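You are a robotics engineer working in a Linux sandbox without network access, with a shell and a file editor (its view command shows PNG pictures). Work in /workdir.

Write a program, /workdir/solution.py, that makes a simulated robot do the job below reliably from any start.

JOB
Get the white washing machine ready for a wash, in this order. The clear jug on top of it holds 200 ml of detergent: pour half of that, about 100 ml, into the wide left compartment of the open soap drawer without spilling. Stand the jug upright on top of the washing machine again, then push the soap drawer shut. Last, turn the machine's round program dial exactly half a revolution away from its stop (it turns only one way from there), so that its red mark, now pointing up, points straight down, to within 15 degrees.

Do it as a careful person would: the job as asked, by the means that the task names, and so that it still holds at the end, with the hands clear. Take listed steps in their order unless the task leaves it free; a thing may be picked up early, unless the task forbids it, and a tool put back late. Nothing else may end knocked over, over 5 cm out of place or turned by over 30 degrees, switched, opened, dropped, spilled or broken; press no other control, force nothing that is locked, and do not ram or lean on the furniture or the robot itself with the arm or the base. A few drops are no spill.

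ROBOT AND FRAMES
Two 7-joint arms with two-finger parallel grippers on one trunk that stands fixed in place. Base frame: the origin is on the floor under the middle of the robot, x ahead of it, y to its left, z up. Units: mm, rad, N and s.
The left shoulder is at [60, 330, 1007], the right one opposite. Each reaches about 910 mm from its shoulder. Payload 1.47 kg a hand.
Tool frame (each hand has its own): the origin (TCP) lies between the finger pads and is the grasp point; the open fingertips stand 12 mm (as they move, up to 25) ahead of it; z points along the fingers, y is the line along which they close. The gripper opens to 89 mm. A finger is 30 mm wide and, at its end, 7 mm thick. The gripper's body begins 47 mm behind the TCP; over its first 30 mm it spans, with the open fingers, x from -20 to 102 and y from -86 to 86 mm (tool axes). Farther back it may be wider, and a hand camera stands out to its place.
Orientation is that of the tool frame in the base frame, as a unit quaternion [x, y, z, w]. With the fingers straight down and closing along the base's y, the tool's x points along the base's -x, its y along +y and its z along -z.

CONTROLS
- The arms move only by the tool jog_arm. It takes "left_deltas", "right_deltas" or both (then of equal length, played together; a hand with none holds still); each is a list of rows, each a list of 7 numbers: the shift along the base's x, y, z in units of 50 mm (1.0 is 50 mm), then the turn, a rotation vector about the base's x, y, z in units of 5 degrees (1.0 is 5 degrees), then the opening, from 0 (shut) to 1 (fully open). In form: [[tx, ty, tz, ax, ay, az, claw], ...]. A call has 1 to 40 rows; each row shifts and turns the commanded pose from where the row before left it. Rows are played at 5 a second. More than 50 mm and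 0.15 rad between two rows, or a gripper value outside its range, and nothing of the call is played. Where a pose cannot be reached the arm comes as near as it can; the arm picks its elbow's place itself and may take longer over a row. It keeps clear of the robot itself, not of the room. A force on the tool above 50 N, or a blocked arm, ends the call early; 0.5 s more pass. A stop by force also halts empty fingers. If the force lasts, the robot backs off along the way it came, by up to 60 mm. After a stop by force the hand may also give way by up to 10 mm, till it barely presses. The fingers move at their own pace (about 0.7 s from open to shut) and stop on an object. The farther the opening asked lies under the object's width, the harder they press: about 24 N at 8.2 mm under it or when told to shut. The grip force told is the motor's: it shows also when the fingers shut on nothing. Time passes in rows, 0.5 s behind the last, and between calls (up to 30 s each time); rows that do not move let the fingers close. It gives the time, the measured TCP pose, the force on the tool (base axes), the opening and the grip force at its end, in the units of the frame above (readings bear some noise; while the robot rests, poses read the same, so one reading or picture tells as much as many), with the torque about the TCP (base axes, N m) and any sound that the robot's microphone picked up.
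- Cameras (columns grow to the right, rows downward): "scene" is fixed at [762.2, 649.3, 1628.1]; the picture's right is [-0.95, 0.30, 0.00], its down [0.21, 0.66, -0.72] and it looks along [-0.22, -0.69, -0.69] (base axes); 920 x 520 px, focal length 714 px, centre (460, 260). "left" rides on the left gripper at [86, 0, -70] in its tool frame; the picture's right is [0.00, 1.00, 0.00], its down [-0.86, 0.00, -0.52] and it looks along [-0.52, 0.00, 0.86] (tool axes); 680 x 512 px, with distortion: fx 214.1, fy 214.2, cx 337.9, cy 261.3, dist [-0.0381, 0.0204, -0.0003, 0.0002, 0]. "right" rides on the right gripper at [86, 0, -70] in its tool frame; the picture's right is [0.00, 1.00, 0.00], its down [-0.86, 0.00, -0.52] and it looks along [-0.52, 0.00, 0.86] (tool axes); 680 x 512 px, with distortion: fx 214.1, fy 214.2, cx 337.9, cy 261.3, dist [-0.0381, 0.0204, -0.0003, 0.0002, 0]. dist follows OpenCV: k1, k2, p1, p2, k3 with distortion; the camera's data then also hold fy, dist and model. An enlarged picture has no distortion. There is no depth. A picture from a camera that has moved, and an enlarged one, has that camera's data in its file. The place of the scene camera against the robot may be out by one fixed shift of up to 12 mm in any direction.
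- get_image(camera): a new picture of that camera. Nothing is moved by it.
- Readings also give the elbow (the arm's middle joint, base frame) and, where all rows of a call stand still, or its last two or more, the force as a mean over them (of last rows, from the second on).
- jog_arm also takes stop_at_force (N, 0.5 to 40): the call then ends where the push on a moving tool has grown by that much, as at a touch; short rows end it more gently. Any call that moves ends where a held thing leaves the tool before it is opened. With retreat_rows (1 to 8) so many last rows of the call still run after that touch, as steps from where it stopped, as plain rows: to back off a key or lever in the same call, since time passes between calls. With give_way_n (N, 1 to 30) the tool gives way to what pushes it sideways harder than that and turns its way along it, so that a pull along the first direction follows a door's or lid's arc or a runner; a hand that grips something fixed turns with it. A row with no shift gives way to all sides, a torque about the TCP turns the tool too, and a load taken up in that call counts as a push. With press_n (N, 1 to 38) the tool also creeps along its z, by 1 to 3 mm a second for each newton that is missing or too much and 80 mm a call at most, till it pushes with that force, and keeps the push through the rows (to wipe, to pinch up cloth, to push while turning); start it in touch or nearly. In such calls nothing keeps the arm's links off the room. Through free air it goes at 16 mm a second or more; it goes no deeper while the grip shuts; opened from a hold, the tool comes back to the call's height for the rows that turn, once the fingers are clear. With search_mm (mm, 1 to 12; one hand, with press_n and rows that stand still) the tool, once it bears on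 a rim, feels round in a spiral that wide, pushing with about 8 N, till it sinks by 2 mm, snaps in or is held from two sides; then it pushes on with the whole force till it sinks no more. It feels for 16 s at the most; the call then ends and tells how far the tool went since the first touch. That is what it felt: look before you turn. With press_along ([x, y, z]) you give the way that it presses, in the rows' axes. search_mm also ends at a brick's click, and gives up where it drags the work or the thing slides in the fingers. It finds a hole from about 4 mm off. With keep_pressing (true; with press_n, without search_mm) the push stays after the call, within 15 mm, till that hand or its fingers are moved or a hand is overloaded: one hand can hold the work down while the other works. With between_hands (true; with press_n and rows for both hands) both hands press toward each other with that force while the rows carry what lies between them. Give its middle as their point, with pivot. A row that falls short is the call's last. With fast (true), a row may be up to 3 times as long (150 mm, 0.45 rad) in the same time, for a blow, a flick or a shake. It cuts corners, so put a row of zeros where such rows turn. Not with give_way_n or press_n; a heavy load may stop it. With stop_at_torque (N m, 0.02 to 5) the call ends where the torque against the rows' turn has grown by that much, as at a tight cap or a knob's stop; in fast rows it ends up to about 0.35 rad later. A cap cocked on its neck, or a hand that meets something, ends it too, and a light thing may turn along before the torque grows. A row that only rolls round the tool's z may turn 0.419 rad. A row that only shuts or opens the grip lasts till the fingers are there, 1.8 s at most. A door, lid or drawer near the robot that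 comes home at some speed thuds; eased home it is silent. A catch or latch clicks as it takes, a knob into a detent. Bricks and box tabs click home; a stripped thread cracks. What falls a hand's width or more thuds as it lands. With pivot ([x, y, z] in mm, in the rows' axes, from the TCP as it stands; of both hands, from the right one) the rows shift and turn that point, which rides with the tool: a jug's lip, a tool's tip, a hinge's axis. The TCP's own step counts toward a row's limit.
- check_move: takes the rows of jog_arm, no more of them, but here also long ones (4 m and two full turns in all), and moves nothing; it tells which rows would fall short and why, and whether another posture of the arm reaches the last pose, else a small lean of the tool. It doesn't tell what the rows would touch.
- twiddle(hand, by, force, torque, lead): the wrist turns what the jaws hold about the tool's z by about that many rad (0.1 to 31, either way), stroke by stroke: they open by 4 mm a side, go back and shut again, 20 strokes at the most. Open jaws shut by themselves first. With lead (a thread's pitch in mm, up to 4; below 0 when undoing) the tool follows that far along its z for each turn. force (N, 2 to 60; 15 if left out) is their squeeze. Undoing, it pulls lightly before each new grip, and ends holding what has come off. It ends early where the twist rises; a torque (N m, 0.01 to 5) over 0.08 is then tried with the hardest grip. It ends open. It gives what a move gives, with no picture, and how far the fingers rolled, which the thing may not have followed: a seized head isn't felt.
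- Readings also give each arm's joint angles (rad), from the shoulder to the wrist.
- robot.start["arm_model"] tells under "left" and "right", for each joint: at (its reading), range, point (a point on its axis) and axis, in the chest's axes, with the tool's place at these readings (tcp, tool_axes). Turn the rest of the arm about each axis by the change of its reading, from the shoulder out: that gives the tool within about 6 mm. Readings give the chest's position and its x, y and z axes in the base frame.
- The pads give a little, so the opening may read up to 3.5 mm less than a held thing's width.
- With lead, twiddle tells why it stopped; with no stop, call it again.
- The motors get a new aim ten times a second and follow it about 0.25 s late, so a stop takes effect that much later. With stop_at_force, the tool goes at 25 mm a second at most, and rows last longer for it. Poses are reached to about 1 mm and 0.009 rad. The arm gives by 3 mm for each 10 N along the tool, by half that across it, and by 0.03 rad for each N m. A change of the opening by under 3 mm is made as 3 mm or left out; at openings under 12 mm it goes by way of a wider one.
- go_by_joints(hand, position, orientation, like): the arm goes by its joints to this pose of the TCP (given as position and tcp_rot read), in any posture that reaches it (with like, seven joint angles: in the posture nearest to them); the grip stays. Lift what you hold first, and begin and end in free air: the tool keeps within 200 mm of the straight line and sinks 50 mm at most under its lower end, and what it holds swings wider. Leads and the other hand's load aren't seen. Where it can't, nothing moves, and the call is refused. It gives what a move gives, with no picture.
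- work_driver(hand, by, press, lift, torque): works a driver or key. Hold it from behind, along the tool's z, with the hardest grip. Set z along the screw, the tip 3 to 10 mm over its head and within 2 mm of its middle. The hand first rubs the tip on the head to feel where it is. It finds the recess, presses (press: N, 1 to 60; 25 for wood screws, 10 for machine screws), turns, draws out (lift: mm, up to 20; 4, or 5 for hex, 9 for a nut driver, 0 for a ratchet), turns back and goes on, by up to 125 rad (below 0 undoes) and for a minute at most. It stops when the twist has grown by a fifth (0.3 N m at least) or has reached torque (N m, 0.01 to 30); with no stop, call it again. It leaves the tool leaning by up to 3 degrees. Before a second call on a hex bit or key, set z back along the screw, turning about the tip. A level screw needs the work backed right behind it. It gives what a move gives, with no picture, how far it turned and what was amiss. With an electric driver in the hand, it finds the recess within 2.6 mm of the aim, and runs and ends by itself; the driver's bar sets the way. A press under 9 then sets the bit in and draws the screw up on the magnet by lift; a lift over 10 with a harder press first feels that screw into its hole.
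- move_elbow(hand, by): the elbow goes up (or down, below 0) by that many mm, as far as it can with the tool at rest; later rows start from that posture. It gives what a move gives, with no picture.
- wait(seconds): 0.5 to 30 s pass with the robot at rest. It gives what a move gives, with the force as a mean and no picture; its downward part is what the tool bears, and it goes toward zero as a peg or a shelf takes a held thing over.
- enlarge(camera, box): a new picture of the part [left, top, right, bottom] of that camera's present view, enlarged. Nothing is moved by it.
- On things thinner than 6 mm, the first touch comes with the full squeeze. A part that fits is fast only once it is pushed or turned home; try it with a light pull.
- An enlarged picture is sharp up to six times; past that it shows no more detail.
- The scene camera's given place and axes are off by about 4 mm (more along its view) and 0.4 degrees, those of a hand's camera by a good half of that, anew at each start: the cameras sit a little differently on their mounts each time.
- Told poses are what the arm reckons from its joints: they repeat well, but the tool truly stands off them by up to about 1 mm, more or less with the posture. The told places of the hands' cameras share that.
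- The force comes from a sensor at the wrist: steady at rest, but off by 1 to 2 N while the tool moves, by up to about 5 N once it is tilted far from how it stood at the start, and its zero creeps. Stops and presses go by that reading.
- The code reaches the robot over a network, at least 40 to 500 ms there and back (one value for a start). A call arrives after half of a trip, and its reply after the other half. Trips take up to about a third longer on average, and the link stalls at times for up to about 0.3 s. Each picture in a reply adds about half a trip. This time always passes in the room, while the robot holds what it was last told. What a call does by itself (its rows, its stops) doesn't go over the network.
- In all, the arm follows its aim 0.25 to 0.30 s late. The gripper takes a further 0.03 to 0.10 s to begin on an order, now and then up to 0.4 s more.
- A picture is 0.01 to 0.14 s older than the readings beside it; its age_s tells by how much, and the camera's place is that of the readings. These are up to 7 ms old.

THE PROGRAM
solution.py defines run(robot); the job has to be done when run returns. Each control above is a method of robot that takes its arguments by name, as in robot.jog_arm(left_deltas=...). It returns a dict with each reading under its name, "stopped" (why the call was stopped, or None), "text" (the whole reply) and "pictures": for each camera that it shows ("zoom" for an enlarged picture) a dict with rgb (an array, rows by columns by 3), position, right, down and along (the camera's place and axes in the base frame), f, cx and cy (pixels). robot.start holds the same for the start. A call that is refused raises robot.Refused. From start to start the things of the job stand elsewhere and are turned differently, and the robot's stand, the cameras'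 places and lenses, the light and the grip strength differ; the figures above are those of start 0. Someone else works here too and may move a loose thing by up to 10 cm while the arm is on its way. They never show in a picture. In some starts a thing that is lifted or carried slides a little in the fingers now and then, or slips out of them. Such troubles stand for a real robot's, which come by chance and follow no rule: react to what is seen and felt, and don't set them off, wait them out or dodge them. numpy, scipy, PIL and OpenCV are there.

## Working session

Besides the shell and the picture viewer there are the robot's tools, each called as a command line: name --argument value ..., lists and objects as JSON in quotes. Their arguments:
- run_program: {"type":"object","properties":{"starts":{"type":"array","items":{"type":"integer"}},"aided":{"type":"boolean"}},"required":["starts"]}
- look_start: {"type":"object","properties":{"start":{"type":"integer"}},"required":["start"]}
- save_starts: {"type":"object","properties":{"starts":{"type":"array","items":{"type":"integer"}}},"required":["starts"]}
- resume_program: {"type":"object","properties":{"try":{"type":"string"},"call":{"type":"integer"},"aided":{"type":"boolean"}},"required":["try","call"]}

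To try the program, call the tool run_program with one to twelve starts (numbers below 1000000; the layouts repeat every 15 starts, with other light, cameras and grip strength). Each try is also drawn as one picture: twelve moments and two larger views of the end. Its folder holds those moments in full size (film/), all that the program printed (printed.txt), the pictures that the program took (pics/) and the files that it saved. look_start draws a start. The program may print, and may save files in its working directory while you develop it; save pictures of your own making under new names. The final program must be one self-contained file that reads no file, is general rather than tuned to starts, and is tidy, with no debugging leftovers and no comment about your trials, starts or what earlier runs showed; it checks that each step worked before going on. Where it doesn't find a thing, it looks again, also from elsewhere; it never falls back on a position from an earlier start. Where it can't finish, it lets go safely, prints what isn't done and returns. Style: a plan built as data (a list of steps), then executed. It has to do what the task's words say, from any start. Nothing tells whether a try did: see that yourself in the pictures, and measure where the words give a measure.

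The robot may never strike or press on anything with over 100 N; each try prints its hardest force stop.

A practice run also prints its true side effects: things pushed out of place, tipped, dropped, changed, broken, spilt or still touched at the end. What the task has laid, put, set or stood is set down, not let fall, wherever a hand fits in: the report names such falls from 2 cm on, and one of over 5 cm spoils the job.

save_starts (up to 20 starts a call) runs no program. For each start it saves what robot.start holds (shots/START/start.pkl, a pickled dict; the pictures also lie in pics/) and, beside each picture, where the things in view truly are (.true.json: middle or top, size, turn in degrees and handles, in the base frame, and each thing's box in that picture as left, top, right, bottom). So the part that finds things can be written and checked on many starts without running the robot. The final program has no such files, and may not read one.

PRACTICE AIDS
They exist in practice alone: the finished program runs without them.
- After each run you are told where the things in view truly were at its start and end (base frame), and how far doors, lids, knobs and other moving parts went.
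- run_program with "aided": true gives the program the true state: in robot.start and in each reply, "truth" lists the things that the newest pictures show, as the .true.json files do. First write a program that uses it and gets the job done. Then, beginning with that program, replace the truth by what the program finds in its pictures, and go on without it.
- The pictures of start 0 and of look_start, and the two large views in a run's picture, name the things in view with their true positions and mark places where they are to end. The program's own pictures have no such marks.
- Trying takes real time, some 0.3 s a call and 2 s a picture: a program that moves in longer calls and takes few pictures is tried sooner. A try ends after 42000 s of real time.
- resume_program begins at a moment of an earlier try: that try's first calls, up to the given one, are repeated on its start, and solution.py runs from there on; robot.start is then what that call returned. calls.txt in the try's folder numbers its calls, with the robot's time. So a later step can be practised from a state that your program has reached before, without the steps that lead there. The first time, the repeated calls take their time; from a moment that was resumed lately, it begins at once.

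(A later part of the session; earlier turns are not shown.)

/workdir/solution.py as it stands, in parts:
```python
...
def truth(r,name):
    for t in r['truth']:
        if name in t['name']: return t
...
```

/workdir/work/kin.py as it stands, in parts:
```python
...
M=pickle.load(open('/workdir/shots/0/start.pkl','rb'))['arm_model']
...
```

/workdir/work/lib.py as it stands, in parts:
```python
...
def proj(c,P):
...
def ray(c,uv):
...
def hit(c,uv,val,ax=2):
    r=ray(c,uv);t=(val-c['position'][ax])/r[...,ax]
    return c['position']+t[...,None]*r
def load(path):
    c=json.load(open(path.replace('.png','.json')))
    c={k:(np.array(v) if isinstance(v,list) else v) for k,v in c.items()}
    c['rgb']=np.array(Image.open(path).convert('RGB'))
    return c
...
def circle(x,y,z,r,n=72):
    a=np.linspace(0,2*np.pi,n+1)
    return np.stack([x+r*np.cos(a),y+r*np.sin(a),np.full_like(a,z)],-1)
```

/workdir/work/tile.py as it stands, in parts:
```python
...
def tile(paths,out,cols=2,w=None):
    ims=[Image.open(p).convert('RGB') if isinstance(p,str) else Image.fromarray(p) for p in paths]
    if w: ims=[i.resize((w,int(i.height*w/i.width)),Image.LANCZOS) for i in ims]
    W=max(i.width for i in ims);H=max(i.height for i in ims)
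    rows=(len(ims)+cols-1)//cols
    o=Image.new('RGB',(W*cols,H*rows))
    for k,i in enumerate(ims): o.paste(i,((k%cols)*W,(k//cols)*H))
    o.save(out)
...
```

View /workdir/work/t.png

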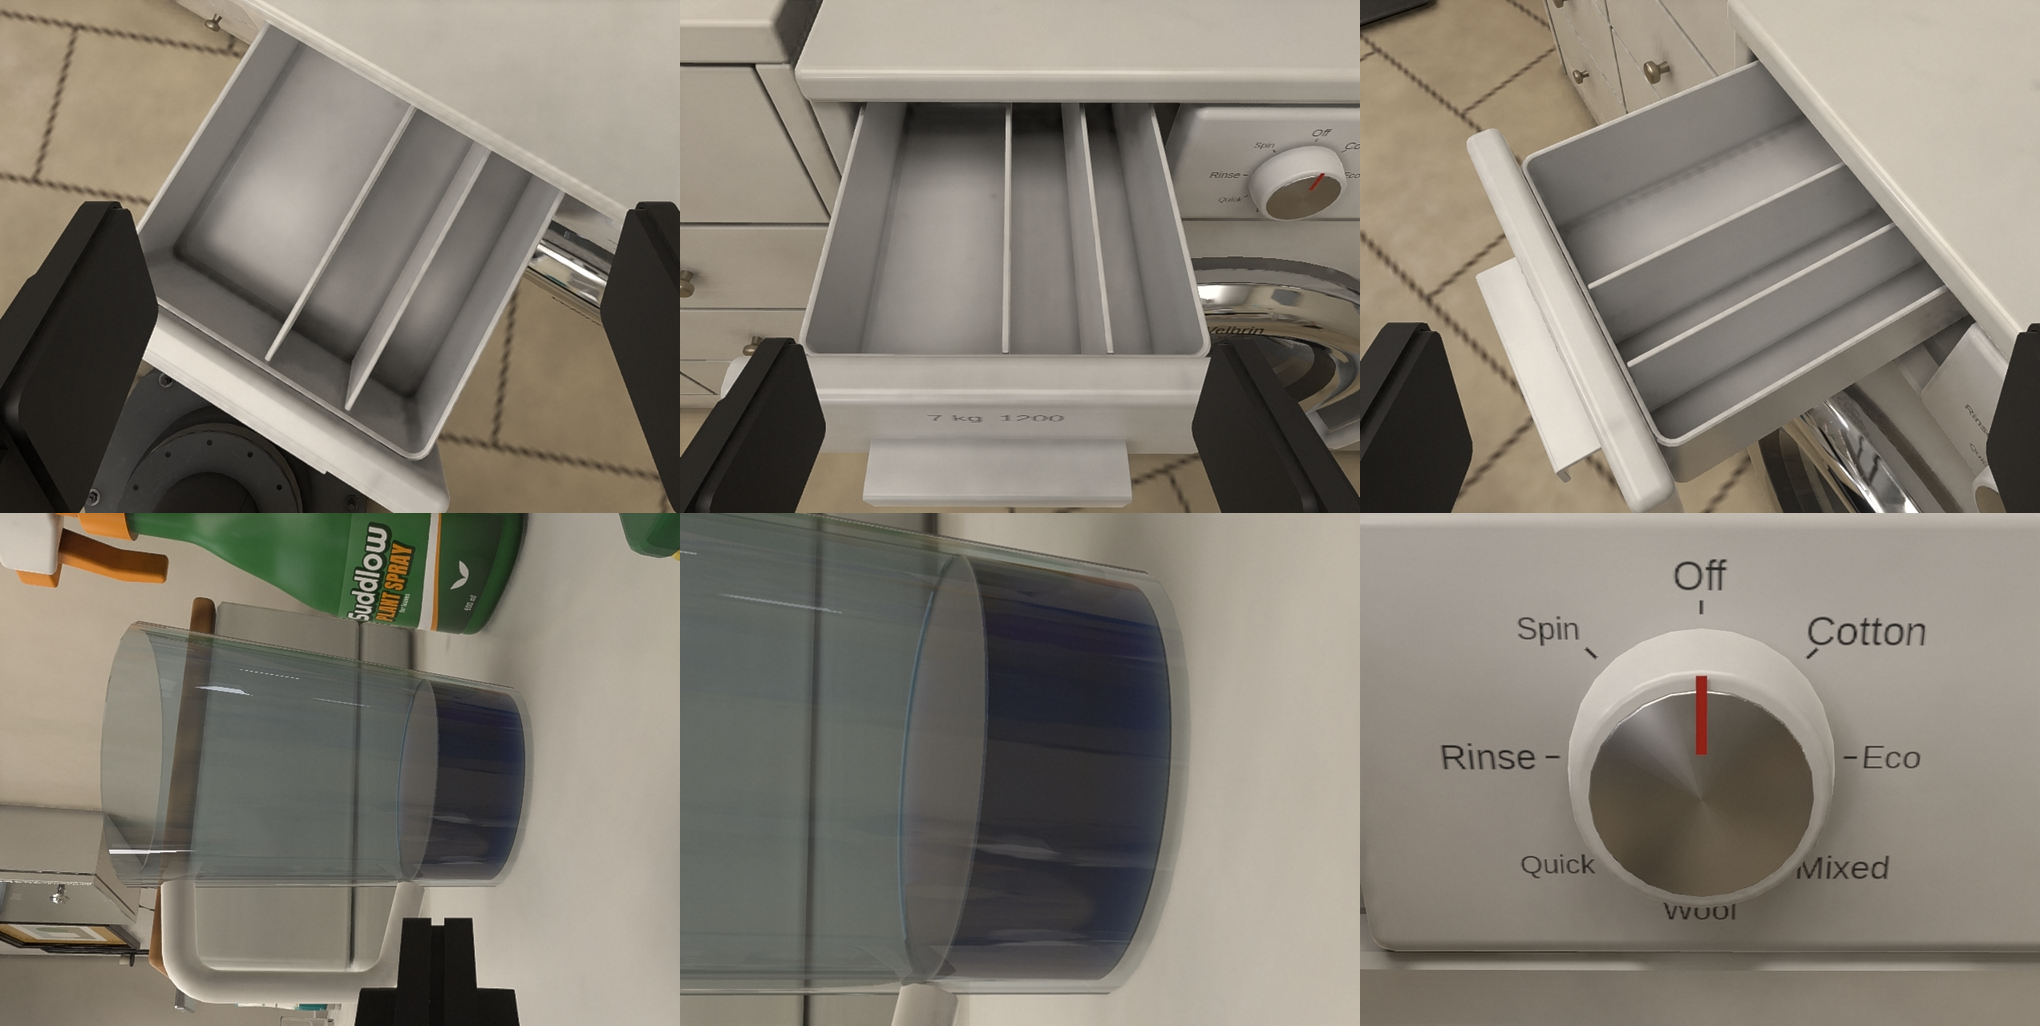

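```bash
cd /workdir; cat > work/m4.py <<'E'
import sys; sys.path.insert(0,'work')
from lib import *
from scipy.optimize import least_squares
np.set_printoptions(precision=1,suppress=True)
D='runs/008_start0/pics/'
a,j1,b,c,j2,j3,d,e=[load(D+f'{n:03d}_zoom.png') for n in (5,7,11,14,19,21,26,28)]
def tri(name,obs):
    A=np.zeros((3,3));bb=np.zeros(3)
    for k,uv in obs:
        r=ray(k,uv);r/=np.linalg.norm(r);M=np.eye(3)-np.outer(r,r);A+=M;bb+=M@k['position']
    P=np.linalg.solve(A,bb);print(name,P-[616,-150,0],[np.round(proj(k,P)-uv) for k,uv in obs])
tri('div1 front',[(a,(267,360)),(b,(326,352)),(c,(229,287))])
tri('div2 front',[(a,(347,409)),(b,(431,352)),(c,(268,365))])
tri('ledge L',[(b,(183,494)),(c,(117,274))])
tri('ledge R',[(b,(452,494)),(c,(197,470))])
tri('ledge L root',[(b,(189,439)),(c,(154,260))])
for z in (798,802,806):
    print(z,'left wall',hit(a,[(139,227),(265,27)],z)-[616,-150,0],hit(b,[(125,342),(184,104)],z)-[616,-150,0])
    print(z,'right wall',hit(a,[(432,447),(561,194)],z)-[616,-150,0],hit(b,[(528,342),(470,104)],z)-[616,-150,0])
    print(z,'div1',hit(a,[(413,107)],z)-[616,-150,0],hit(b,[(329,104)],z)-[616,-150,0],hit(c,[(483,166)],z)-[616,-150,0])
tri('top corner',[(b,(118,72)),(c,(368,8))])
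for z in (805,810,815): print('panel',z,hit(c,[(108,140),(138,132),(283,500),(311,488)],z)-[616,-150,0])
for z in (735,740,745): print('floor',z,hit(a,[(174,255),(306,42)],z)-[616,-150,0],hit(b,[(182,352),(222,150)],z)-[616,-150,0])
print('dial face',hit(d,[(229,283),(453,283),(341,178),(341,384)],595,0)-[616,-145,776])
print('dial base',hit(d,[(208,250),(474,250),(341,116)],616,0)-[616,-145,776])
print('mark',hit(d,[(341,163),(341,241),(336,200),(347,200)],594,0)-[616,-145,776])
print('Off tick',hit(d,[(341,94),(193,244),(490,244)],616,0)-[616,-145,776])
print('ledge side',e['position'])
# jug
def circ(k,p,pts,z,r):
    C=proj(k,circle(p[0],p[1],z,r,720));return [np.linalg.norm(C-np.array(u),axis=1).min() for u in pts]
rim=[(137,109),(115,140),(101,240),(112,335),(130,365),(150,335),(162,240),(157,145)]
base=[(480,75),(500,130),(510,230),(500,330),(470,420),(440,475)]
lt=[(278,42),(300,80),(308,170),(303,300),(285,400),(255,462),(228,420),(221,320),(230,200),(255,75)]
lb=[(468,80),(483,130),(491,230),(481,330),(455,410),(425,465)]
def res(p): return circ(j2,p,rim,1000,p[2])+circ(j3,p,base,850,p[3])+circ(j3,p,lt,p[4],p[5])+circ(j3,p,lb,p[6],p[7])
r=least_squares(res,[840.5,9.3,50.5,44,890,43,854,41],diff_step=1e-3);print(r.x,np.round(r.fun))
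print(j2['position'],j1['position'])
h=np.array([np.cos(np.radians(-177)),np.sin(np.radians(-177)),0]);n=np.cross(h,[0,0,1]);o=np.array([r.x[0],r.x[1],850])
for uv in [(162,372),(195,372),(165,440),(196,440),(240,489),(240,458),(340,490),(340,460),(399,372),(422,377),(381,445),(180,472)]:
    rr=ray(j2,uv);P=j2['position']+rr*((o-j2['position'])@n)/(rr@n)-o;print(uv,round(P@h,1),round(P[2],1))
E
python3 work/m4.py
```

```text
div1 front [-137.6  186.6  813.5] [array([ 1., -0.]), array([1., 1.]), array([-0., -1.])]
div2 front [-137.6  142.2  813.4] [array([ 0., -0.]), array([1., 2.]), array([ 0., -2.])]
ledge L [-186.1  250.6  766.6] [array([1., 2.]), array([ 1., -2.])]
ledge R [-186.2  130.3  767.1] [array([1., 2.]), array([ 1., -2.])]
ledge L root [-163.8  250.9  765.5] [array([3., 5.]), array([ 2., -4.])]
798 left wall [[-120.6  279.4  798. ]
 [   3.7  279.   798. ]] [[-125.9  280.2  798. ]
 [  40.5  281.6  798. ]]
798 right wall [[-137.2   95.1  798. ]
 [   4.3   96.2  798. ]] [[-125.9   93.7  798. ]
 [  40.4   94.2  798. ]]
798 div1 [[  5.7 186.6 798. ]] [[ 40.4 186.6 798. ]] [[ 17.2 192.3 798. ]]
802 left wall [[-119.5  278.1  802. ]
 [   3.2  277.7  802. ]] [[-127.5  278.4  802. ]
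 [  35.6  279.8  802. ]]
802 right wall [[-135.9   96.2  802. ]
 [   3.7   97.3  802. ]] [[-127.6   95.4  802. ]
 [  35.5   95.9  802. ]]
802 div1 [[  5.1 186.5 802. ]] [[ 35.6 186.5 802. ]] [[ 15.  190.1 802. ]]
806 left wall [[-118.4  276.9  806. ]
 [   2.6  276.5  806. ]] [[-129.2  276.5  806. ]
 [  30.7  277.9  806. ]]
806 right wall [[-134.6   97.3  806. ]
 [   3.2   98.4  806. ]] [[-129.3   97.2  806. ]
 [  30.7   97.6  806. ]]
806 div1 [[  4.5 186.4 806. ]] [[ 30.7 186.5 806. ]] [[ 12.8 188.  806. ]]
top corner [ -0.3 292.9 848.6] [array([6., 6.]), array([-1., -7.])]
panel 805 [[-160.1  309.6  805. ]
 [-143.5  306.7  805. ]
 [-156.8   89.7  805. ]
 [-144.7   88.1  805. ]]
panel 810 [[-159.9  304.9  810. ]
 [-143.6  302.   810. ]
 [-156.7   88.7  810. ]
 [-144.8   87.1  810. ]]
panel 815 [[-159.8  300.2  815. ]
 [-143.7  297.4  815. ]
 [-156.6   87.7  815. ]
 [-144.9   86.1  815. ]]
floor 735 [[-140.6  271.2  735. ]
 [  17.   270.3  735. ]] [[-105.6  273.8  735. ]
 [  62.4  271.6  735. ]]
floor 740 [[-139.3  270.   740. ]
 [  16.3  269.1  740. ]] [[-107.6  272.2  740. ]
 [  57.3  270.   740. ]]
floor 745 [[-137.9  268.8  745. ]
 [  15.6  267.9  745. ]] [[-109.6  270.5  745. ]
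 [  52.3  268.4  745. ]]
dial face [[-21.   21.    0.3]
 [-21.  -20.7   0.3]
 [-21.    0.2  20.5]
 [-21.    0.2 -21.5]]
dial base [[  0.   27.3  -2.1]
 [  0.  -26.9  -2.1]
 [  0.    0.2  25.4]]
mark [[-22.    0.2  23.6]
 [-22.    0.2   9.1]
 [-22.    1.1  16.8]
 [-22.   -0.9  16.8]]
Off tick [[  0.    0.2  29.6]
 [  0.   30.3  -0.8]
 [  0.  -30.1  -0.8]]
ledge side [ 411.1 -144.9  861.6]
[838.6   6.9  51.5  43.5 888.4  43.6 853.8  43. ] [2. 6. 6. 1. 6. 6. 6. 4. 1. 3. 1. 1. 4. 6. 0. 2. 1. 1. 1. 1. 1. 2. 1. 2.
 1. 1. 0. 1. 3. 1.]
[ 723.7 -247.   942. ] [ 577.7   30.2 1108.4]
(162, 372) 52.8 136.8
(195, 372) 52.3 125.2
(165, 440) 78.5 132.8
(196, 440) 78.3 122.2
(240, 489) 95.9 105.4
(240, 458) 84.7 106.3
(340, 490) 96.4 69.3
(340, 460) 85.1 69.6
(399, 372) 48.8 46.4
(422, 377) 50.5 36.7
(381, 445) 79.1 53.8
(180, 472) 89.9 126.5
```

```bash
mkdir -p /workdir/src; cd /workdir; cat > src/a_head.py <<'E'
"""Ready a washing machine: dose detergent, stand the jug back, shut the drawer, set the dial.

Lengths are in mm and angles in degrees (joint angles in rad). A pose is a 4 x 4 matrix.
Machine frame: origin on the floor under the middle of the front panel, x into the machine.
Jug frame: origin in the middle of its foot, z up its axis, x toward its handle.
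"""
import itertools

import cv2
import numpy as np
from scipy import ndimage
from scipy.optimize import least_squares
from scipy.spatial.transform import Rotation

X, Y, Z = np.eye(3)

# The job.
DOSE_ML = 100.0
DIAL_GOAL = 180.0

# The make of the washing machine, in its own frame; the drawer's x counts from its panel's face.
TOP_Z, HALF_WIDTH, DEPTH = 850.0, 298.0, 550.0
TRAY_Z, TRAY_FRONT = 812.5, 21.0
TRAY_WALLS = (100.2, 142.2, 186.5, 272.8)
PANEL_Z, PANEL_THICK, PANEL_Y = 819.0, 18.0, (85.0, 295.0)
LEDGE_Z, LEDGE_OUT, LEDGE_Y = 766.0, 26.0, (130.0, 250.0)
DIAL_Y, DIAL_Z, DIAL_HEIGHT = 5.0, 776.0, 21.5

# The make of the jug, in its own frame.
JUG_HEIGHT, FOOT_RADIUS, RIM_RADIUS, JUG_WALL, JUG_FLOOR = 150.0, 44.0, 50.8, 1.5, 4.0
BAR_X, BAR_RADIUS = 90.5, 6.0
HANDLE = np.array([(50, 131), (78, 127.5), (86, 123), (90, 115), (90.5, 106), (90.5, 70),
                   (88.5, 62), (83, 56), (76, 52.5), (47, 41)], float)


class Unfinished(Exception):
    """A step could not be done or could not be confirmed."""


# ---------------------------------------------------------------------------------- geometry

def shift(x=0.0, y=0.0, z=0.0):
    pose = np.eye(4)
    pose[:3, 3] = x, y, z
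    return pose


def turn(axis, degrees):
    pose = np.eye(4)
    pose[:3, :3] = Rotation.from_rotvec(np.radians(degrees) * np.asarray(axis)).as_matrix()
    return pose


def aim(heading, pitch, roll=0.0):
    """Tool orientation: fingers toward a heading, pitched down, camera on top at roll 0."""
    return turn(Z, heading) @ turn(Y, 90 + pitch) @ turn(Z, 180 + roll)


def apply(pose, points):
    return np.asarray(points, float) @ pose[:3, :3].T + pose[:3, 3]


def wrap(degrees):
    return (degrees + 180.0) % 360.0 - 180.0


def yaw_of(pose):
    return np.degrees(np.arctan2(pose[1, 0], pose[0, 0]))


def tilt_of(pose):
    return np.degrees(np.arccos(np.clip(pose[2, 2], -1, 1)))


def rotation_between(a, b):
    return Rotation.from_matrix(b[:3, :3] @ a[:3, :3].T).as_rotvec()


def apart(a, b):
    """Distance and angle between two poses."""
    return np.linalg.norm(b[:3, 3] - a[:3, 3]), np.degrees(np.linalg.norm(rotation_between(a, b)))


def blend(a, b, shares):
    """Poses at these shares of the straight way from a to b."""
    shares = np.asarray(shares, float)[:, None]
    poses = np.tile(np.eye(4), (len(shares), 1, 1))
    poses[:, :3, :3] = Rotation.from_rotvec(shares * rotation_between(a, b)).as_matrix() @ a[:3, :3]
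    poses[:, :3, 3] = a[:3, 3] + shares * (b[:3, 3] - a[:3, 3])
    return poses


def route(stops, mm, degrees):
    """Small steps through the stops, without the first stop."""
    poses = []
    for a, b in zip(stops, stops[1:]):
        distance, angle = apart(a, b)
        count = int(np.ceil(max(distance / mm, angle / degrees, 1)))
        poses.extend(blend(a, b, np.arange(1, count + 1) / count))
    return poses


def ring(radius, z, count=48):
    angles = np.linspace(0, 2 * np.pi, count, endpoint=False)
    return np.c_[radius * np.cos(angles), radius * np.sin(angles), np.full(count, z)]


def jug_radius(z):
    return FOOT_RADIUS + (RIM_RADIUS - FOOT_RADIUS) * z / JUG_HEIGHT


def box_distance(points, boxes):
    """Distance of each point from the nearest of the boxes, given as (low corner, high corner)."""
    points = points[..., None, :]
    outside = np.maximum(np.maximum(boxes[:, 0] - points, points - boxes[:, 1]), 0)
    return np.sqrt((outside ** 2).sum(-1).min(-1))
E
cat > src/b_arm.py <<'E'


# -------------------------------------------------------------------------------------- arms

# Spheres (x, y, z, radius) round the hand in the tool frame, and the robot's own stand.
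HAND_SPHERES = np.array([(0, 0, -247, 56), (0, 0, -200, 50), (0, 0, -160, 52), (0, 0, -115, 52),
                         (0, 0, -85, 45), (0, 45, -60, 22), (0, -45, -60, 22), (86, 0, -75, 28),
                         (60, 0, -110, 20), (-40, 0, -96, 26)], float)
STAND = np.array([[(-200, -440, 0), (160, 440, 740)], [(-160, -45, 0), (-60, 45, 1900)]], float)


class Arm:
    """One arm: its readings, its moves and a model that foresees how it follows a path."""

    def __init__(self, robot, name):
        self.robot, self.name = robot, name
        self.side = 1.0 if name == "left" else -1.0
        model = robot.start["arm_model"][name]
        chest = np.array(robot.start["chest position"], float)
        self.zero = np.array(model["at"])
        self.low, self.high = np.array(model["range"]).T
        self.points = np.array(model["point"]) + chest
        self.axes = np.array(model["axis"]) / np.linalg.norm(model["axis"], axis=1)[:, None]
        self.tool = shift(*(model["tcp"] + chest))
        self.tool[:3, :3] = np.array(model["tool_axes"]).T
        self.read(robot.start)
        self.opening = 1.0 if self.gap > 60 else 0.0

    def read(self, reply):
        self.pose = shift(*reply[self.name + "_position"])
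        self.pose[:3, :3] = Rotation.from_quat(reply[self.name + "_tcp_rot"]).as_matrix()
        self.joints = np.array(reply[self.name + "_joint angles"])
        self.force = np.array(reply[self.name + "_wrist_force"])
        self.gap = reply[self.name + "_finger_gap"]
        return reply

    def rows(self, poses):
        return [[*map(float, (b[:3, 3] - a[:3, 3]) / 50), *map(float, np.degrees(rotation_between(a, b)) / 5),
                 self.opening] for a, b in zip([self.pose, *poses], poses)]

    def play(self, poses, **options):
        """Play the poses as rows; returns why the arm was stopped, or None."""
        for first in range(0, len(poses), 40):
            part = route([self.pose, poses[first]], 45, 8)[:-1] + list(poses[first:first + 40])
            for chunk in filter(None, (part[:-40], part[-40:])):
                reply = self.read(self.robot.jog_arm(**{self.name + "_deltas": self.rows(chunk)}, **options))
                if reply["stopped"]:
                    return reply["stopped"]
        return None

    def follow(self, poses):
        """Play the poses in free air and make sure that the hand got there."""
        stopped = self.play(poses)
        distance, angle = apart(self.pose, poses[-1])
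        if stopped or distance > 8 or angle > 3:
            raise Unfinished(f"the {self.name} hand did not get where it was sent ({stopped or 'out of reach'})")

    def move(self, *stops, mm=35.0, degrees=7.0):
        self.follow(route([self.pose, *stops], mm, degrees))

    def set_opening(self, opening):
        self.opening = opening
        self.play([self.pose] * 5)

    def forward(self, joints):
        """Tool poses, joint points and joint axes for a batch of postures."""
        rot, origin = np.tile(np.eye(3), (len(joints), 1, 1)), np.zeros((len(joints), 3))
        points, axes = [], []
        for point, axis, angle in zip(self.points, self.axes, (joints - self.zero).T):
            points.append(rot @ point + origin)
            axes.append(rot @ axis)
            skew = np.cross(np.eye(3), axis)
            rot = rot @ (np.eye(3) + np.sin(angle)[:, None, None] * skew
                         + (1 - np.cos(angle))[:, None, None] * (skew @ skew))
            origin = points[-1] - rot @ point
        poses = np.tile(np.eye(4), (len(joints), 1, 1))
        poses[:, :3, :3], poses[:, :3, 3] = rot, origin
        return poses @ self.tool, np.stack(points, 1), np.stack(axes, 1)

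    def solve(self, goals, joints, rounds):
        """Least-motion inverse kinematics, as the arm's own; returns postures and which arrived."""
        for left in range(rounds, -1, -1):
            poses, points, axes = self.forward(joints)
            error = np.c_[(goals[:, :3, 3] - poses[:, :3, 3]) / 300,
                          np.cross(poses[:, :3, :3], goals[:, :3, :3], axis=1).sum(2) / 2]
            if not left:
                facing = np.einsum("nij,nij->n", poses[:, :3, :3], goals[:, :3, :3]) > 2
                return joints, facing & (np.linalg.norm(error, axis=1) < 0.006)
            jacobian = np.concatenate([np.cross(axes, poses[:, None, :3, 3] - points) / 300, axes], 2)
            gram = jacobian.transpose(0, 2, 1) @ jacobian + 1e-3 * np.eye(6)
            step = (jacobian @ np.linalg.solve(gram, error[..., None]))[..., 0]
            step /= np.maximum(1, np.abs(step).max(1, keepdims=True) / 0.4)
            joints = np.clip(joints + step, self.low, self.high)

    def spheres(self, joints):
        """Centres and radii of spheres round the links and the hand; the upper arm comes first."""
        poses, points, _ = self.forward(joints)
        shoulder, elbow, wrist = points[:, 1], points[:, 3], points[:, 5]
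        links = [(shoulder + elbow) / 2, elbow, (2 * elbow + wrist) / 3, (elbow + 2 * wrist) / 3, wrist]
        hand = HAND_SPHERES[:, :3] @ poses[:, :3, :3].transpose(0, 2, 1) + poses[:, None, :3, 3]
        return np.concatenate([np.stack(links, 1), hand], 1), np.r_[85, 100, 80, 60, 80, HAND_SPHERES[:, 3]]

    def ease(self, joints, room):
        """How easy each posture is: 1 with ample room and joint travel, 0 or less where it is unfit."""
        centres, radii = self.spheres(joints)
        base = self.points[0]
        column = np.array([[(*(base[:2] - 45), 700), (*(base[:2] + 45), base[2] + 40)]])
        clear = np.minimum((room.distance(centres, self) - radii).min(1),
                           (box_distance(centres[:, 3:], column) - radii[3:]).min(1) - 25)
        travel = np.minimum(joints - self.low, self.high - joints).min(1)
        bent = joints[:, 3] - 0.6
        return np.minimum.reduce([(clear - 4) / 25, (travel - 0.1) / 0.45, bent / 0.55, np.ones(len(joints))])

    def foresee(self, paths, joints, room):
        """Follow a batch of paths from these postures; returns the last postures and the least ease."""
        joints, least = joints.copy(), self.ease(joints, room)
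        for goals in paths.transpose(1, 0, 2, 3):
            live = np.flatnonzero(least > 0)
            if not len(live):
                break
            new, arrived = self.solve(goals[live], joints[live], 3)
            calm = (0.7 - np.abs(new - joints[live]).max(1)) / 0.35
            least[live] = np.where(arrived, np.minimum.reduce([least[live], calm, self.ease(new, room)]), -1)
            joints[live] = new
        return joints, least

    def can_follow(self, path, room):
        path = np.array(route([self.pose, *path], 30, 8))
        return self.foresee(path[None], self.joints[None], room)[1][0] > 0

    def best_start(self, paths, merits, room, tries=40):
        """Choose a path and the posture to begin it in; returns (score, path's index, posture) or None."""
        paths = [route([path[0], *path], 30, 8) for path in paths]
        length = max(map(len, paths))
        paths = np.array([path + path[-1:] * (length - len(path)) for path in paths])
        index = np.repeat(np.arange(len(paths)), tries)
        seeds = np.random.default_rng(0).uniform(0.8 * self.low + 0.2 * self.high,
                                                 0.2 * self.low + 0.8 * self.high, (len(index), 7))
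        joints, arrived = self.solve(paths[index, 0], seeds, 25)
        index, joints = index[arrived], joints[arrived]
        if not len(index):
            return None
        least = self.foresee(paths[index], joints, room)[1]
        for share in np.linspace(0.1, 0.9, 9):
            least[self.ease(self.joints + share * (joints - self.joints), room) < -0.6] = -1
        score = np.sqrt(np.maximum(least, 0)) + np.array(merits)[index] - 0.02 * np.abs(joints - self.joints).sum(1)
        score[least <= 0] = -np.inf
        best = np.argmax(score)
        return (score[best], index[best], joints[best]) if least[best] > 0 else None

    def swing(self, pose, posture):
        """Go by the joints through free air."""
        reply = self.read(self.robot.go_by_joints(
            hand=self.name, position=pose[:3, 3].tolist(), like=posture.tolist(),
            orientation=Rotation.from_matrix(pose[:3, :3]).as_quat().tolist()))
        if reply["stopped"] or apart(self.pose, pose)[0] > 10:
            raise Unfinished(f"the {self.name} arm did not reach its posture")


class Room:
    """What the arms keep clear of: the machine, what stands on and beside it, and the robot itself."""

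    def __init__(self, machine, slide, things=()):
        self.machine, self.slide, self.things = machine, slide, list(things)

    def furniture(self):
        """The machine with the furniture in line with it, and the drawer's tray, panel and ledge."""
        face = -self.slide
        return np.array([[(0, -2000, 0), (DEPTH, 2000, TOP_Z)],
                         [(face, TRAY_WALLS[0], 730), (0, TRAY_WALLS[-1], TRAY_Z)],
                         [(face, PANEL_Y[0], 720), (face + PANEL_THICK, PANEL_Y[1], PANEL_Z)],
                         [(face - LEDGE_OUT, LEDGE_Y[0], 745), (face, LEDGE_Y[1], LEDGE_Z)]])

    def distance(self, points, arm):
        keep_out = [[(-90, -2000, 0), (0, 2000, 680)],
                    [(20, -2000, 0), (DEPTH, -HALF_WIDTH - 10, 1130)],
                    [(50, HALF_WIDTH + 250, 0), (DEPTH, 2000, 980)],
                    [(140, HALF_WIDTH + 60, 0), (DEPTH, 2000, 1060)],
                    [(310, -2000, 1230), (DEPTH, 2000, 2000)]]
        boxes = np.array([*self.furniture(), *keep_out, *self.things], float)
        other = np.array([[(-150, -arm.side * 480 - 220, 700), (270, -arm.side * 480 + 220, 1500)]])
        return np.minimum(box_distance(apply(np.linalg.inv(self.machine), points), boxes),
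                          box_distance(points, np.concatenate([STAND, other])))
E
cat > src/c_paths.py <<'E'


# ------------------------------------------------------------------------------------- paths

GRIP_Z, CARRY_LIFT, LAST_TILT = 95.0, 50.0, 86.0
LIP = np.array([-RIM_RADIUS, 0.0, JUG_HEIGHT])
JUG_SKIN = np.vstack([ring(jug_radius(z), z, 24) for z in np.linspace(0, JUG_HEIGHT, 31)])


def handle_grip(side, swing, pitch):
    """Tool pose in the jug frame with one finger through the handle; swing 90 is square to it."""
    return shift(BAR_X, 0, GRIP_Z) @ aim(side * (swing - 180), pitch) @ shift(z=-4)


def gate(room, pose):
    """The pose carried up into the free air before the machine, where the arm may swing."""
    x, y, _ = apply(np.linalg.inv(room.machine), pose[:3, 3])
    free = pose.copy()
    free[:3, 3] = apply(room.machine, (min(x, -40), np.clip(y, -60, 280), 1130))
    return free


def way_in(room, grip):
    """Stops from the free air to a grip: gate, high and near looking places, mouth, grip."""
    near = shift(z=15) @ grip @ shift(z=-85)
    high = shift(z=90) @ grip @ shift(z=-110)
    return [gate(room, high), high, near, grip @ shift(z=-50), grip]


class PourPath:
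    """The jug's poses while it tips over the wide compartment, its handle toward a bearing."""

    def __init__(self, room, bearing):
        self.room, self.bearing = room, bearing
        middle = ((TRAY_FRONT - room.slide) / 2 - 8, (TRAY_WALLS[2] + TRAY_WALLS[3]) / 2, 0)
        self.spot = middle + 12 * turn(Z, bearing)[:3, 0]
        self.tilts = np.arange(0.0, LAST_TILT + 1, 2)
        boxes, heights = room.furniture(), []
        for tilt in self.tilts:
            skin = apply(self.placed(tilt, 0.0), JUG_SKIN)[:, None]
            over = ((skin[..., :2] > boxes[:, 0, :2] - 12) & (skin[..., :2] < boxes[:, 1, :2] + 12)).all(-1)
            heights.append((boxes[:, 1, 2] - skin[..., 2])[over].max() + 14)
        margin = np.interp(self.tilts, (0, 50, 66), (TOP_Z + CARRY_LIFT + JUG_HEIGHT - heights[0], 25, 0))
        self.heights = np.maximum.accumulate((heights + margin)[::-1])[::-1]

    def placed(self, tilt, height):
        return shift(*self.spot[:2], height) @ turn(Z, self.bearing) @ turn(Y, -tilt) @ shift(*-LIP)

    def at(self, tilt):
        return self.room.machine @ self.placed(tilt, np.interp(tilt, self.tilts, self.heights))

    def between(self, first, last, step):
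        count = int(np.ceil(abs(last - first) / step)) + 1
        return [self.at(tilt) for tilt in np.linspace(first, last, count + 1)[1:]]


def jug_errands(room, jug):
    """Ways to take the jug by its handle and tip it over the drawer: (grip, pour, path, merit)."""
    pours = [PourPath(room, bearing) for bearing in (70, 90, 115, 145, 180, 215, 245, 270, 290)]
    errands = []
    for side, swing, pitch in itertools.product((1, -1), (80, 70, 60), (12, 24)):
        grip = handle_grip(side, swing, pitch)
        if abs(wrap(yaw_of(jug) + side * (swing - 180))) > 115:
            continue
        for pour in pours:
            if abs(wrap(pour.bearing + side * (swing - 180))) > 100:
                continue
            carried = route([jug, shift(z=CARRY_LIFT) @ jug, pour.at(0)], 30, 8) + pour.between(0, LAST_TILT, 8)
            merit = -0.008 * (pour.heights[-6] - TRAY_Z) - 0.01 * (80 - swing)
            errands.append((grip, pour, way_in(room, jug @ grip) + [pose @ grip for pose in carried], merit))
    return errands
E
cat > work/plan_test.py <<'E'
import sys,time,pickle
src=''.join(open(f'/workdir/src/{n}.py').read() for n in ('a_head','b_arm','c_paths'));exec(src)
np.set_printoptions(precision=2,suppress=True,linewidth=200)
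L={0:(840,9,-177,616,-150),1:(752,30,133,616,-100),2:(768,32,113,566,-100),3:(684,-65,4,616,-100),4:(608,-46,42,516,-150),5:(666,-124,148,566,-150),6:(781,108,-170,616,-50),7:(655,13,139,566,-100),8:(781,45,-86,566,-100),9:(785,41,108,616,-100),10:(810,-72,82,616,-150),11:(731,30,85,566,-50),12:(754,71,-72,566,-100),13:(664,67,-23,566,-100),14:(688,85,129,516,-50)}
class Rb: start=pickle.load(open('/workdir/shots/0/start.pkl','rb'))
arms=[Arm(Rb,'left'),Arm(Rb,'right')]
if __name__=='__main__':
  for k,(x,y,yaw,xf,ym) in L.items():
    room=Room(shift(xf,ym),160,[[(295,105,0),(375,220,1120)],[(200,-95,0),(270,-5,885)],[(400,-250,0),(520,80,1160)]])
    jug=shift(x,y,850)@turn(Z,yaw);t=time.time()
    E=jug_errands(room,jug)
    if k==0: print([(b,PourPath(room,b).heights[[0,25,33,36,40]].round()) for b in (70,90,115,145,180,215,245,270,290)])
    for a in arms:
        r=a.best_start([e[2] for e in E],[e[3] for e in E],room) if E else None
        if r: 
            e=E[r[1]];g=jug@e[0]
            print(k,yaw,a.name,round(r[0],2),'ease',round(a.foresee(np.array(route([e[2][0],*e[2]],30,8))[None],r[2][None],room)[1][0],2),'psi',round(180-abs(np.degrees(np.arctan2(e[0][1,2],e[0][0,2])))),'head',round(np.degrees(np.arctan2(g[1,2],g[0,2]))),'pitch',round(np.degrees(np.arcsin(-g[2,2]))),'bear',e[1].bearing,r[2],len(E),round(time.time()-t,1))
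        else: print(k,yaw,a.name,None)
E
python3 -c "
import sys; sys.path.insert(0,'work')
from lib import *
c=pickle.load(open('shots/0/start.pkl','rb'))['pictures']['scene']
print(hit(c,[(818,283),(569,161),(690,345),(640,188),(880,470)],740).round())"; python3 work/plan_test.py
```

```text
[[ -98.    8.  740.]
 [ 168. -455.  740.]
 [ 188.   63.  740.]
 [  70. -327.  740.]
 [  56.  338.  740.]]
[(70, array([1052.,  976.,  913.,  898.,  882.])), (90, array([1050.,  882.,  843.,  837.,  832.])), (115, array([1050.,  914.,  858.,  850.,  837.])), (145, array([1050.,  936.,  873.,  861.,  846.])), (180, array([1050.,  919.,  864.,  856.,  843.])), (215, array([1050.,  939.,  874.,  862.,  846.])), (245, array([1050.,  949.,  888.,  873.,  852.])), (270, array([1050.,  943.,  876.,  861.,  843.])), (290, array([1052.,  976.,  913.,  898.,  882.]))]
0 -177 left 0.39 ease 1.0 psi 60 head -57 pitch 24 bear 145 [ 1.07 -0.24 -0.7   2.17  1.26  0.5  -1.66] 64 1.2
0 -177 right 0.63 ease 0.97 psi 80 head 83 pitch 12 bear 180 [ 0.5   0.1  -0.53  1.94  1.47  1.42 -2.01] 64 2.4
1 133 left 0.6 ease 0.86 psi 80 head 33 pitch 24 bear 90 [ 1.54  0.24 -0.77  1.73 -1.06  1.2   1.78] 44 1.0
1 133 right 0.57 ease 1.0 psi 80 head 33 pitch 12 bear 180 [ 0.15  0.11  0.56  2.26  0.25 -0.59 -0.24] 44 1.9
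2 113 left 0.57 ease 0.98 psi 80 head 13 pitch 24 bear 180 [ 1.25 -0.3  -0.43  2.23 -1.44  1.01  1.78] 32 0.9
2 113 right 0.54 ease 0.94 psi 80 head 13 pitch 12 bear 180 [ 1.13  0.33 -0.02  1.83  1.35 -0.89 -0.97] 32 1.6
3 4 left None
3 4 right None
4 42 left 0.32 ease 0.44 psi 80 head -58 pitch 24 bear 115 [ 1.39 -0.89 -0.93  2.59 -0.18  0.14 -0.56] 32 0.8
4 42 right None
5 148 left 0.4 ease 1.0 psi 60 head -92 pitch 12 bear 145 [ 0.78  0.07 -0.66  1.98  1.46  1.42 -2.01] 64 1.1
5 148 right 0.63 ease 1.0 psi 80 head 48 pitch 24 bear 180 [ 0.67 -0.51 -0.34  2.44  1.22  0.37 -1.56] 64 2.1
6 -170 left 0.5 ease 0.79 psi 80 head -70 pitch 24 bear 180 [-0.24 -0.08  0.13  2.03  1.26  1.22 -1.84] 64 1.2
6 -170 right 0.63 ease 1.0 psi 80 head 90 pitch 24 bear 180 [ 0.77  0.22 -0.63  1.72  1.33  1.34 -1.83] 64 2.3
7 139 left 0.57 ease 0.99 psi 80 head 39 pitch 24 bear 180 [ 1.43  0.24 -0.45  1.66 -1.04  1.51  1.88] 54 1.1
7 139 right 0.56 ease 1.0 psi 80 head 39 pitch 24 bear 145 [ 0.79 -0.24 -0.2   2.44 -0.25 -0.22  0.17] 54 2.0
8 -86 left 0.31 ease 0.61 psi 80 head 14 pitch 24 bear 215 [ 1.63  0.2  -0.69  1.76 -1.14  1.06  1.75] 32 0.7
8 -86 right 0.47 ease 0.88 psi 80 head 14 pitch 24 bear 270 [ 0.69 -0.34 -0.19  2.32 -1.56  0.27  1.61] 32 1.6
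9 108 left 0.54 ease 1.0 psi 80 head 8 pitch 24 bear 145 [ 1.08 -0.24 -0.47  2.19 -1.5   0.74  1.71] 32 1.0
9 108 right 0.29 ease 0.67 psi 80 head 8 pitch 24 bear 145 [-0.08  0.35  1.11  1.74 -1.61  0.9   1.65] 32 1.7
10 82 left 0.5 ease 0.84 psi 80 head -18 pitch 24 bear 90 [-1.04  0.96  1.98  2.2  -1.97  0.97  1.36] 32 1.0
10 82 right 0.16 ease 0.46 psi 80 head -18 pitch 24 bear 145 [ 0.05  0.46  1.14  1.64 -1.59  1.47  1.79] 32 1.6
11 85 left 0.56 ease 1.0 psi 80 head -15 pitch 24 bear 180 [ 1.28 -0.71 -0.79  2.44 -1.74  0.5   1.41] 32 1.1
11 85 right 0.02 ease 0.26 psi 80 head -15 pitch 24 bear 180 [ 0.39  0.66  1.11  1.4  -1.71  1.68  1.77] 32 1.5
12 -72 left 0.06 ease 0.38 psi 80 head 28 pitch 24 bear 215 [ 0.15  0.89  1.57  1.53 -1.98  2.13  1.82] 32 0.6
12 -72 right 0.42 ease 1.0 psi 80 head 28 pitch 24 bear 270 [-1.69  0.53  2.22  2.31 -1.75  0.27  1.42] 32 1.5
13 -23 left None
13 -23 right -0.07 ease 0.63 psi 70 head 87 pitch 24 bear 290 [-1.29  0.87  1.84  2.09  0.25  0.7  -1.28] 32 1.0
14 129 left 0.55 ease 1.0 psi 80 head 29 pitch 24 bear 180 [-0.25 -0.52  0.96  2.23 -0.83  0.94  1.66] 44 0.9
14 129 right 0.58 ease 1.0 psi 80 head 29 pitch 12 bear 180 [ 0.85  0.11  0.28  2.19  0.99 -0.76 -0.72] 44 1.7
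```

```bash
cd /workdir; df -h . | tail -1; sed -i 's/STAND = np.array(.*/STAND = np.array([[(-200, -460, 0), (175, 460, 740)], [(-145, -45, 0), (-55, 45, 1900)]], float)/' src/b_arm.py
cat > src/d_view.py <<'E'


# ----------------------------------------------------------------------------------- cameras

class View:
    """A picture with its camera's place and lens."""

    def __init__(self, picture):
        self.rgb = np.asarray(picture["rgb"])
        self.pose = shift(*picture["position"])
        self.pose[:3, :3] = np.array([picture["right"], picture["down"], picture["along"]]).T
        self.focal = np.array([picture["f"], picture.get("fy", picture["f"])], float)
        self.centre = np.array([picture["cx"], picture["cy"]], float)
        self.bend = picture["dist"][:2] if picture.get("dist") is not None else (0.0, 0.0)
        self.size = np.array(self.rgb.shape[1::-1])

    def project(self, points, pose=None):
        pose = self.pose if pose is None else pose
        local = (np.asarray(points, float) - pose[:3, 3]) @ pose[:3, :3]
        flat = local[..., :2] / np.maximum(local[..., 2:], 1.0)
        r2 = np.minimum((flat ** 2).sum(-1, keepdims=True), 4.0)
        return self.centre + self.focal * flat * (1 + self.bend[0] * r2 + self.bend[1] * r2 ** 2)


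class Eyes:
    """Takes pictures, whole or enlarged round given points."""

    def __init__(self, robot, arms):
        self.robot, self.arms = robot, arms
        self.lenses = {name: View(picture) for name, picture in robot.start["pictures"].items()}
        self.mounts = {name: np.linalg.inv(arm.pose) @ self.lenses[name].pose for name, arm in arms.items()}

    def whole(self, camera):
        return View(self.robot.get_image(camera=camera)["pictures"][camera])

    def close_up(self, camera, points):
        lens = self.lenses[camera]
        pose = self.arms[camera].pose @ self.mounts[camera] if camera in self.arms else lens.pose
        pixels = lens.project(points, pose)
        low = np.clip(pixels.min(0), 0, lens.size - 60)
        high = np.clip(pixels.max(0), low + 60, lens.size)
        box = [int(value) for value in (*low, *high)]
        return View(self.robot.enlarge(camera=camera, box=box)["pictures"]["zoom"])
E
cat > work/dev_aided.py <<'E'

import pickle
np.set_printoptions(precision=2,suppress=True,linewidth=200)
class Spy:
    def __init__(s,robot): s.r=robot;s.start=robot.start;s.Refused=robot.Refused;s.last=robot.start;s.log=[];s.tag='';s.truth={}
    def note(s,r):
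        for t in r.get('truth') or []: s.truth[t['name']]=t
    def __getattr__(s,n):
        def f(**k):
            r=getattr(s.r,n)(**k);s.last=r
            for l in r['text'].split('\n'):
                if any(w in l for w in ('sound','heard','short','stopp','left the','click','thud')): print('   >>',n,l[:200])
            for c,p in r['pictures'].items():
                s.note(r)
                q=dict(p);q['rgb']=cv2.imencode('.png',p['rgb'])[1]
                s.log.append(dict(tag=s.tag,cam=k.get('camera'),pic=q,truth=r.get('truth'),read={a:b for a,b in r.items() if a not in('pictures','truth','text')}))
            return r
        return f
def true_jug(t):
    T=shift(*t['centre'])@turn(Z,t['yaw'])@turn(Y,-t['tilt'])@shift(-22.5,0,-75);return T
def jug_box(jug,m=15): return apply(jug,[(x,y,z) for x in(-51-m,97+m) for y in(-51-m,51+m) for z in(-m,150+m)])
def park(arm):
    arm.move(shift(170,arm.side*480,1170)@turn(Y,180)@turn(Z,arm.side*60))
def weigh(robot,arm,n=10):
    w=[];p=arm.pose.copy()
    for i in range(n):
        arm.play([shift(z=4)@p,p,p,p,p]);w.append(robot.wait(seconds=0.8)[arm.name+'_mean force'][2])
    return np.mean(w),np.std(w)/np.sqrt(n)
def run(robot):
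    robot=Spy(robot);robot.note(robot.start)
    try: job(robot)
    finally: pickle.dump(robot.log,open('log.pkl','wb'))
def job(robot):
    arms={n:Arm(robot,n) for n in('left','right')};eyes=Eyes(robot,arms)
    def tj():
        return true_jug(robot.truth['water jug'])
    top=robot.truth['washing machine top']['top']
    room=Room(shift(top[0]-279,top[1]),160,[[(295,105,0),(375,220,1120)],[(200,-95,0),(270,-5,885)],[(400,-250,0),(520,80,1160)]])
    for a in arms.values(): park(a)
    robot.tag='scene';eyes.whole('scene');jug=tj()
    robot.tag='scene_jug';eyes.close_up('scene',jug_box(jug,50))
    drawer_box=apply(room.machine,[(x,y,z) for x in(-200,30) for y in(65,315) for z in(760,850)])
    robot.tag='scene_drawer';eyes.close_up('scene',drawer_box)
    a=arms['right']
    jx,jy,_=apply(np.linalg.inv(room.machine),jug[:3,3])
    p1=room.machine@shift(-170,150,1000)@aim(15,55);p2=room.machine@shift(jx-130,jy-30,1090)@aim(15,40)
    r=a.best_start([[gate(room,p1),p1,p2,gate(room,p2)]],[0],room);print('survey',r)
    a.swing(gate(room,p1),r[2]);a.move(p1)
    robot.tag='drawer';eyes.close_up('right',drawer_box)
    a.move(p2);robot.tag='top';eyes.whole('right');jug=tj()
    robot.tag='jug_far';eyes.close_up('right',jug_box(jug,40));a.move(gate(room,p2))
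    for attempt in range(3):
        E=jug_errands(room,jug)
        R=[(a.best_start([e[2] for e in E],[e[3] for e in E],room),a) for a in arms.values()] if E else []
        R=[x for x in R if x[0]]
        if not R: print('NO PLAN');return
        r,a=max(R,key=lambda x:x[0][0]);grip,pour,path,_=E[r[1]]
        print('plan',a.name,r,'bearing',pour.bearing)
        o=arms['left' if a.name=='right' else 'right']
        if abs(o.pose[1,3])<400:
            pk=shift(170,o.side*480,1170)@turn(Y,180)@turn(Z,o.side*60);o.swing(pk,o.best_start([[pk,pk]],[0],room)[2])
        a.swing(path[0],r[2]);a.opening=36/89
        a.move(path[1]);robot.tag='jug_high';eyes.close_up(a.name,jug_box(jug,30))
        if apart(tj(),jug)[0]>6: print('MOVED at high',tj()[:3,3]-jug[:3,3],yaw_of(tj())-yaw_of(jug));jug=tj();a.move(path[0]);continue
        a.move(path[2]);robot.tag='jug_near';eyes.close_up(a.name,jug_box(jug,20))
        if apart(tj(),jug)[0]>6: print('MOVED at near',tj()[:3,3]-jug[:3,3],yaw_of(tj())-yaw_of(jug));jug=tj();a.move(path[1],path[0]);continue
        break
    a.move(path[3],path[4],mm=10)
    def held(tag):
        robot.tag=tag;nom=a.pose@np.linalg.inv(grip);eyes.close_up(a.name,jug_box(nom,12));t=robot.truth['water jug']
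        d=apply(np.linalg.inv(nom),t['centre'])-(22.5,0,75)
        print(f"{tag:9s} t={robot.last['time_s']:.0f} centre off {d.round(0)} tilt {t['tilt']}/{tilt_of(nom):.1f} yaw {t['yaw']}/{yaw_of(nom):.0f} gap {a.gap} F {a.force} q {a.joints}")
    held('open');a.set_opening(0.0);held('shut')
    a.move(shift(z=CARRY_LIFT)@jug@grip,mm=8);held('lifted')
    a.follow([p@grip for p in route([shift(z=CARRY_LIFT)@jug,pour.at(0)],15,4)]);held('up0')
    w0=weigh(robot,a);held('up0b');print('W0',w0)
    first=76+int(abs(jug[0,3])*7+robot.start['left_position'][2]*10)%4
    for tilt in (first,first+3):
        a.follow([p@grip for p in pour.between(0,58,2.5)]);held('t58')
        a.follow([p@grip for p in pour.between(58,70,1)+pour.between(70,tilt,0.4)]);robot.wait(seconds=4);held('tmax')
        a.follow([p@grip for p in pour.between(tilt,58,1.5)+pour.between(58,0,2.5)]);robot.wait(seconds=1);held('up1')
        w=weigh(robot,a);print('POUR',tilt,'ml',(w[0]-w0[0])/0.0098,w[1]/0.0098)
    a.follow([p@grip for p in route([pour.at(0),shift(z=CARRY_LIFT)@jug],15,4)]);held('back')
    print('down',a.play(route([a.pose,shift(z=-15)@jug@grip],5,2),stop_at_force=3.0),a.pose[2,3]-(jug@grip)[2,3]);held('down')
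    a.set_opening(36/89);held('free')
    a.move(path[3],path[2],mm=12);robot.tag='stood';eyes.close_up(a.name,jug_box(jug,20));a.move(path[1],path[0])
    pk=shift(170,a.side*480,1170)@turn(Y,180)@turn(Z,a.side*60);a.swing(pk,a.best_start([[pk,pk]],[0],room)[2])
    robot.tag='scene_jug2';eyes.close_up('scene',jug_box(jug,50))
    # drawer
    shut=Room(room.machine,0,room.things);paths=[]
    for h,pi in itertools.product((-30,0,30),(25,40)):
        o=aim(h,pi);tip=apply(o,[(x,y,24.5) for x in(-15,15) for y in(-7,7)]);tip=tip[tip[:,0].argmax()]
        at=lambda x,z=0:room.machine@shift(x-tip[0],190-tip[1],806-tip[2]+z)@o
        paths.append([gate(room,at(-200)),at(-190,90),at(-185),at(-6),at(-70),at(-150,130),gate(room,at(-150))])
    R=[(a.best_start(paths,[0]*6,shut),a) for a in arms.values()];print([x[0] for x in R]);r,a=max([x for x in R if x[0]],key=lambda x:x[0][0]);p=paths[r[1]]
    a.swing(p[0],r[2]);a.opening=0.0;a.move(p[1]);robot.tag='filled';eyes.close_up(a.name,drawer_box);a.move(p[2])
    for q in route([p[2],p[3]],45,5): a.play(route([a.pose,q],8,2));print('push',a.pose[0,3]-p[3][0,3],a.force)
    print(a.play(route([a.pose,shift(x=20)@p[3]],2,2),stop_at_force=20.0),a.pose[0,3]-p[3][0,3],a.force)
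    a.move(p[4],p[5]);robot.tag='shutd';eyes.close_up(a.name,drawer_box);print(robot.truth.get('washing machine soap drawer'));a.move(p[6])
    # dial
    dial=room.machine@shift(0,DIAL_Y,DIAL_Z);at=lambda x,roll:dial@shift(x)@aim(0,0,roll)
    paths=[[gate(room,at(-130,r0+90)),at(-130,r0+90),at(-90,r0),at(-26,r0),at(-26,r0+90),at(-26,r0+180),at(-90,r0+180),at(-130,r0+90)] for r0 in(-90,)]
    R=[(b.best_start(paths,[0],shut),b) for b in arms.values()];print([x[0] for x in R]);r,b=max([x for x in R if x[0]],key=lambda x:x[0][0]);p=paths[r[1]]
    if b is not a: pk=shift(170,a.side*480,1170)@turn(Y,180)@turn(Z,a.side*60);a.swing(pk,a.best_start([[pk,pk]],[0],room)[2])
    a=b;a.swing(p[0],r[2]);a.opening=0.85;a.move(p[1]);dbox=apply(dial,[(x,y,z) for x in(-22,0) for y in(-45,45) for z in(-45,45)])
    robot.tag='dial0';eyes.close_up(a.name,dbox);a.move(p[2]);robot.tag='dial1';eyes.close_up(a.name,dbox);a.move(p[3],mm=10);a.set_opening(0.0);print('dial gap',a.gap,a.force)
    for k in range(1,7):
        a.play(route([a.pose,at(-26,-90+30*k)],5,4));print(k,a.force,robot.last[a.name+'_wrist_torque'],a.gap)
    a.set_opening(0.85);a.move(p[6]);robot.tag='dial2';eyes.close_up(a.name,dbox);a.move(p[7]);robot.tag='dial3';eyes.close_up(a.name,dbox)
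E
cat src/{a_head,b_arm,c_paths,d_view}.py work/dev_aided.py > solution.py
```

```text
/dev/vda        252G  1.5G   80G   2% /
```

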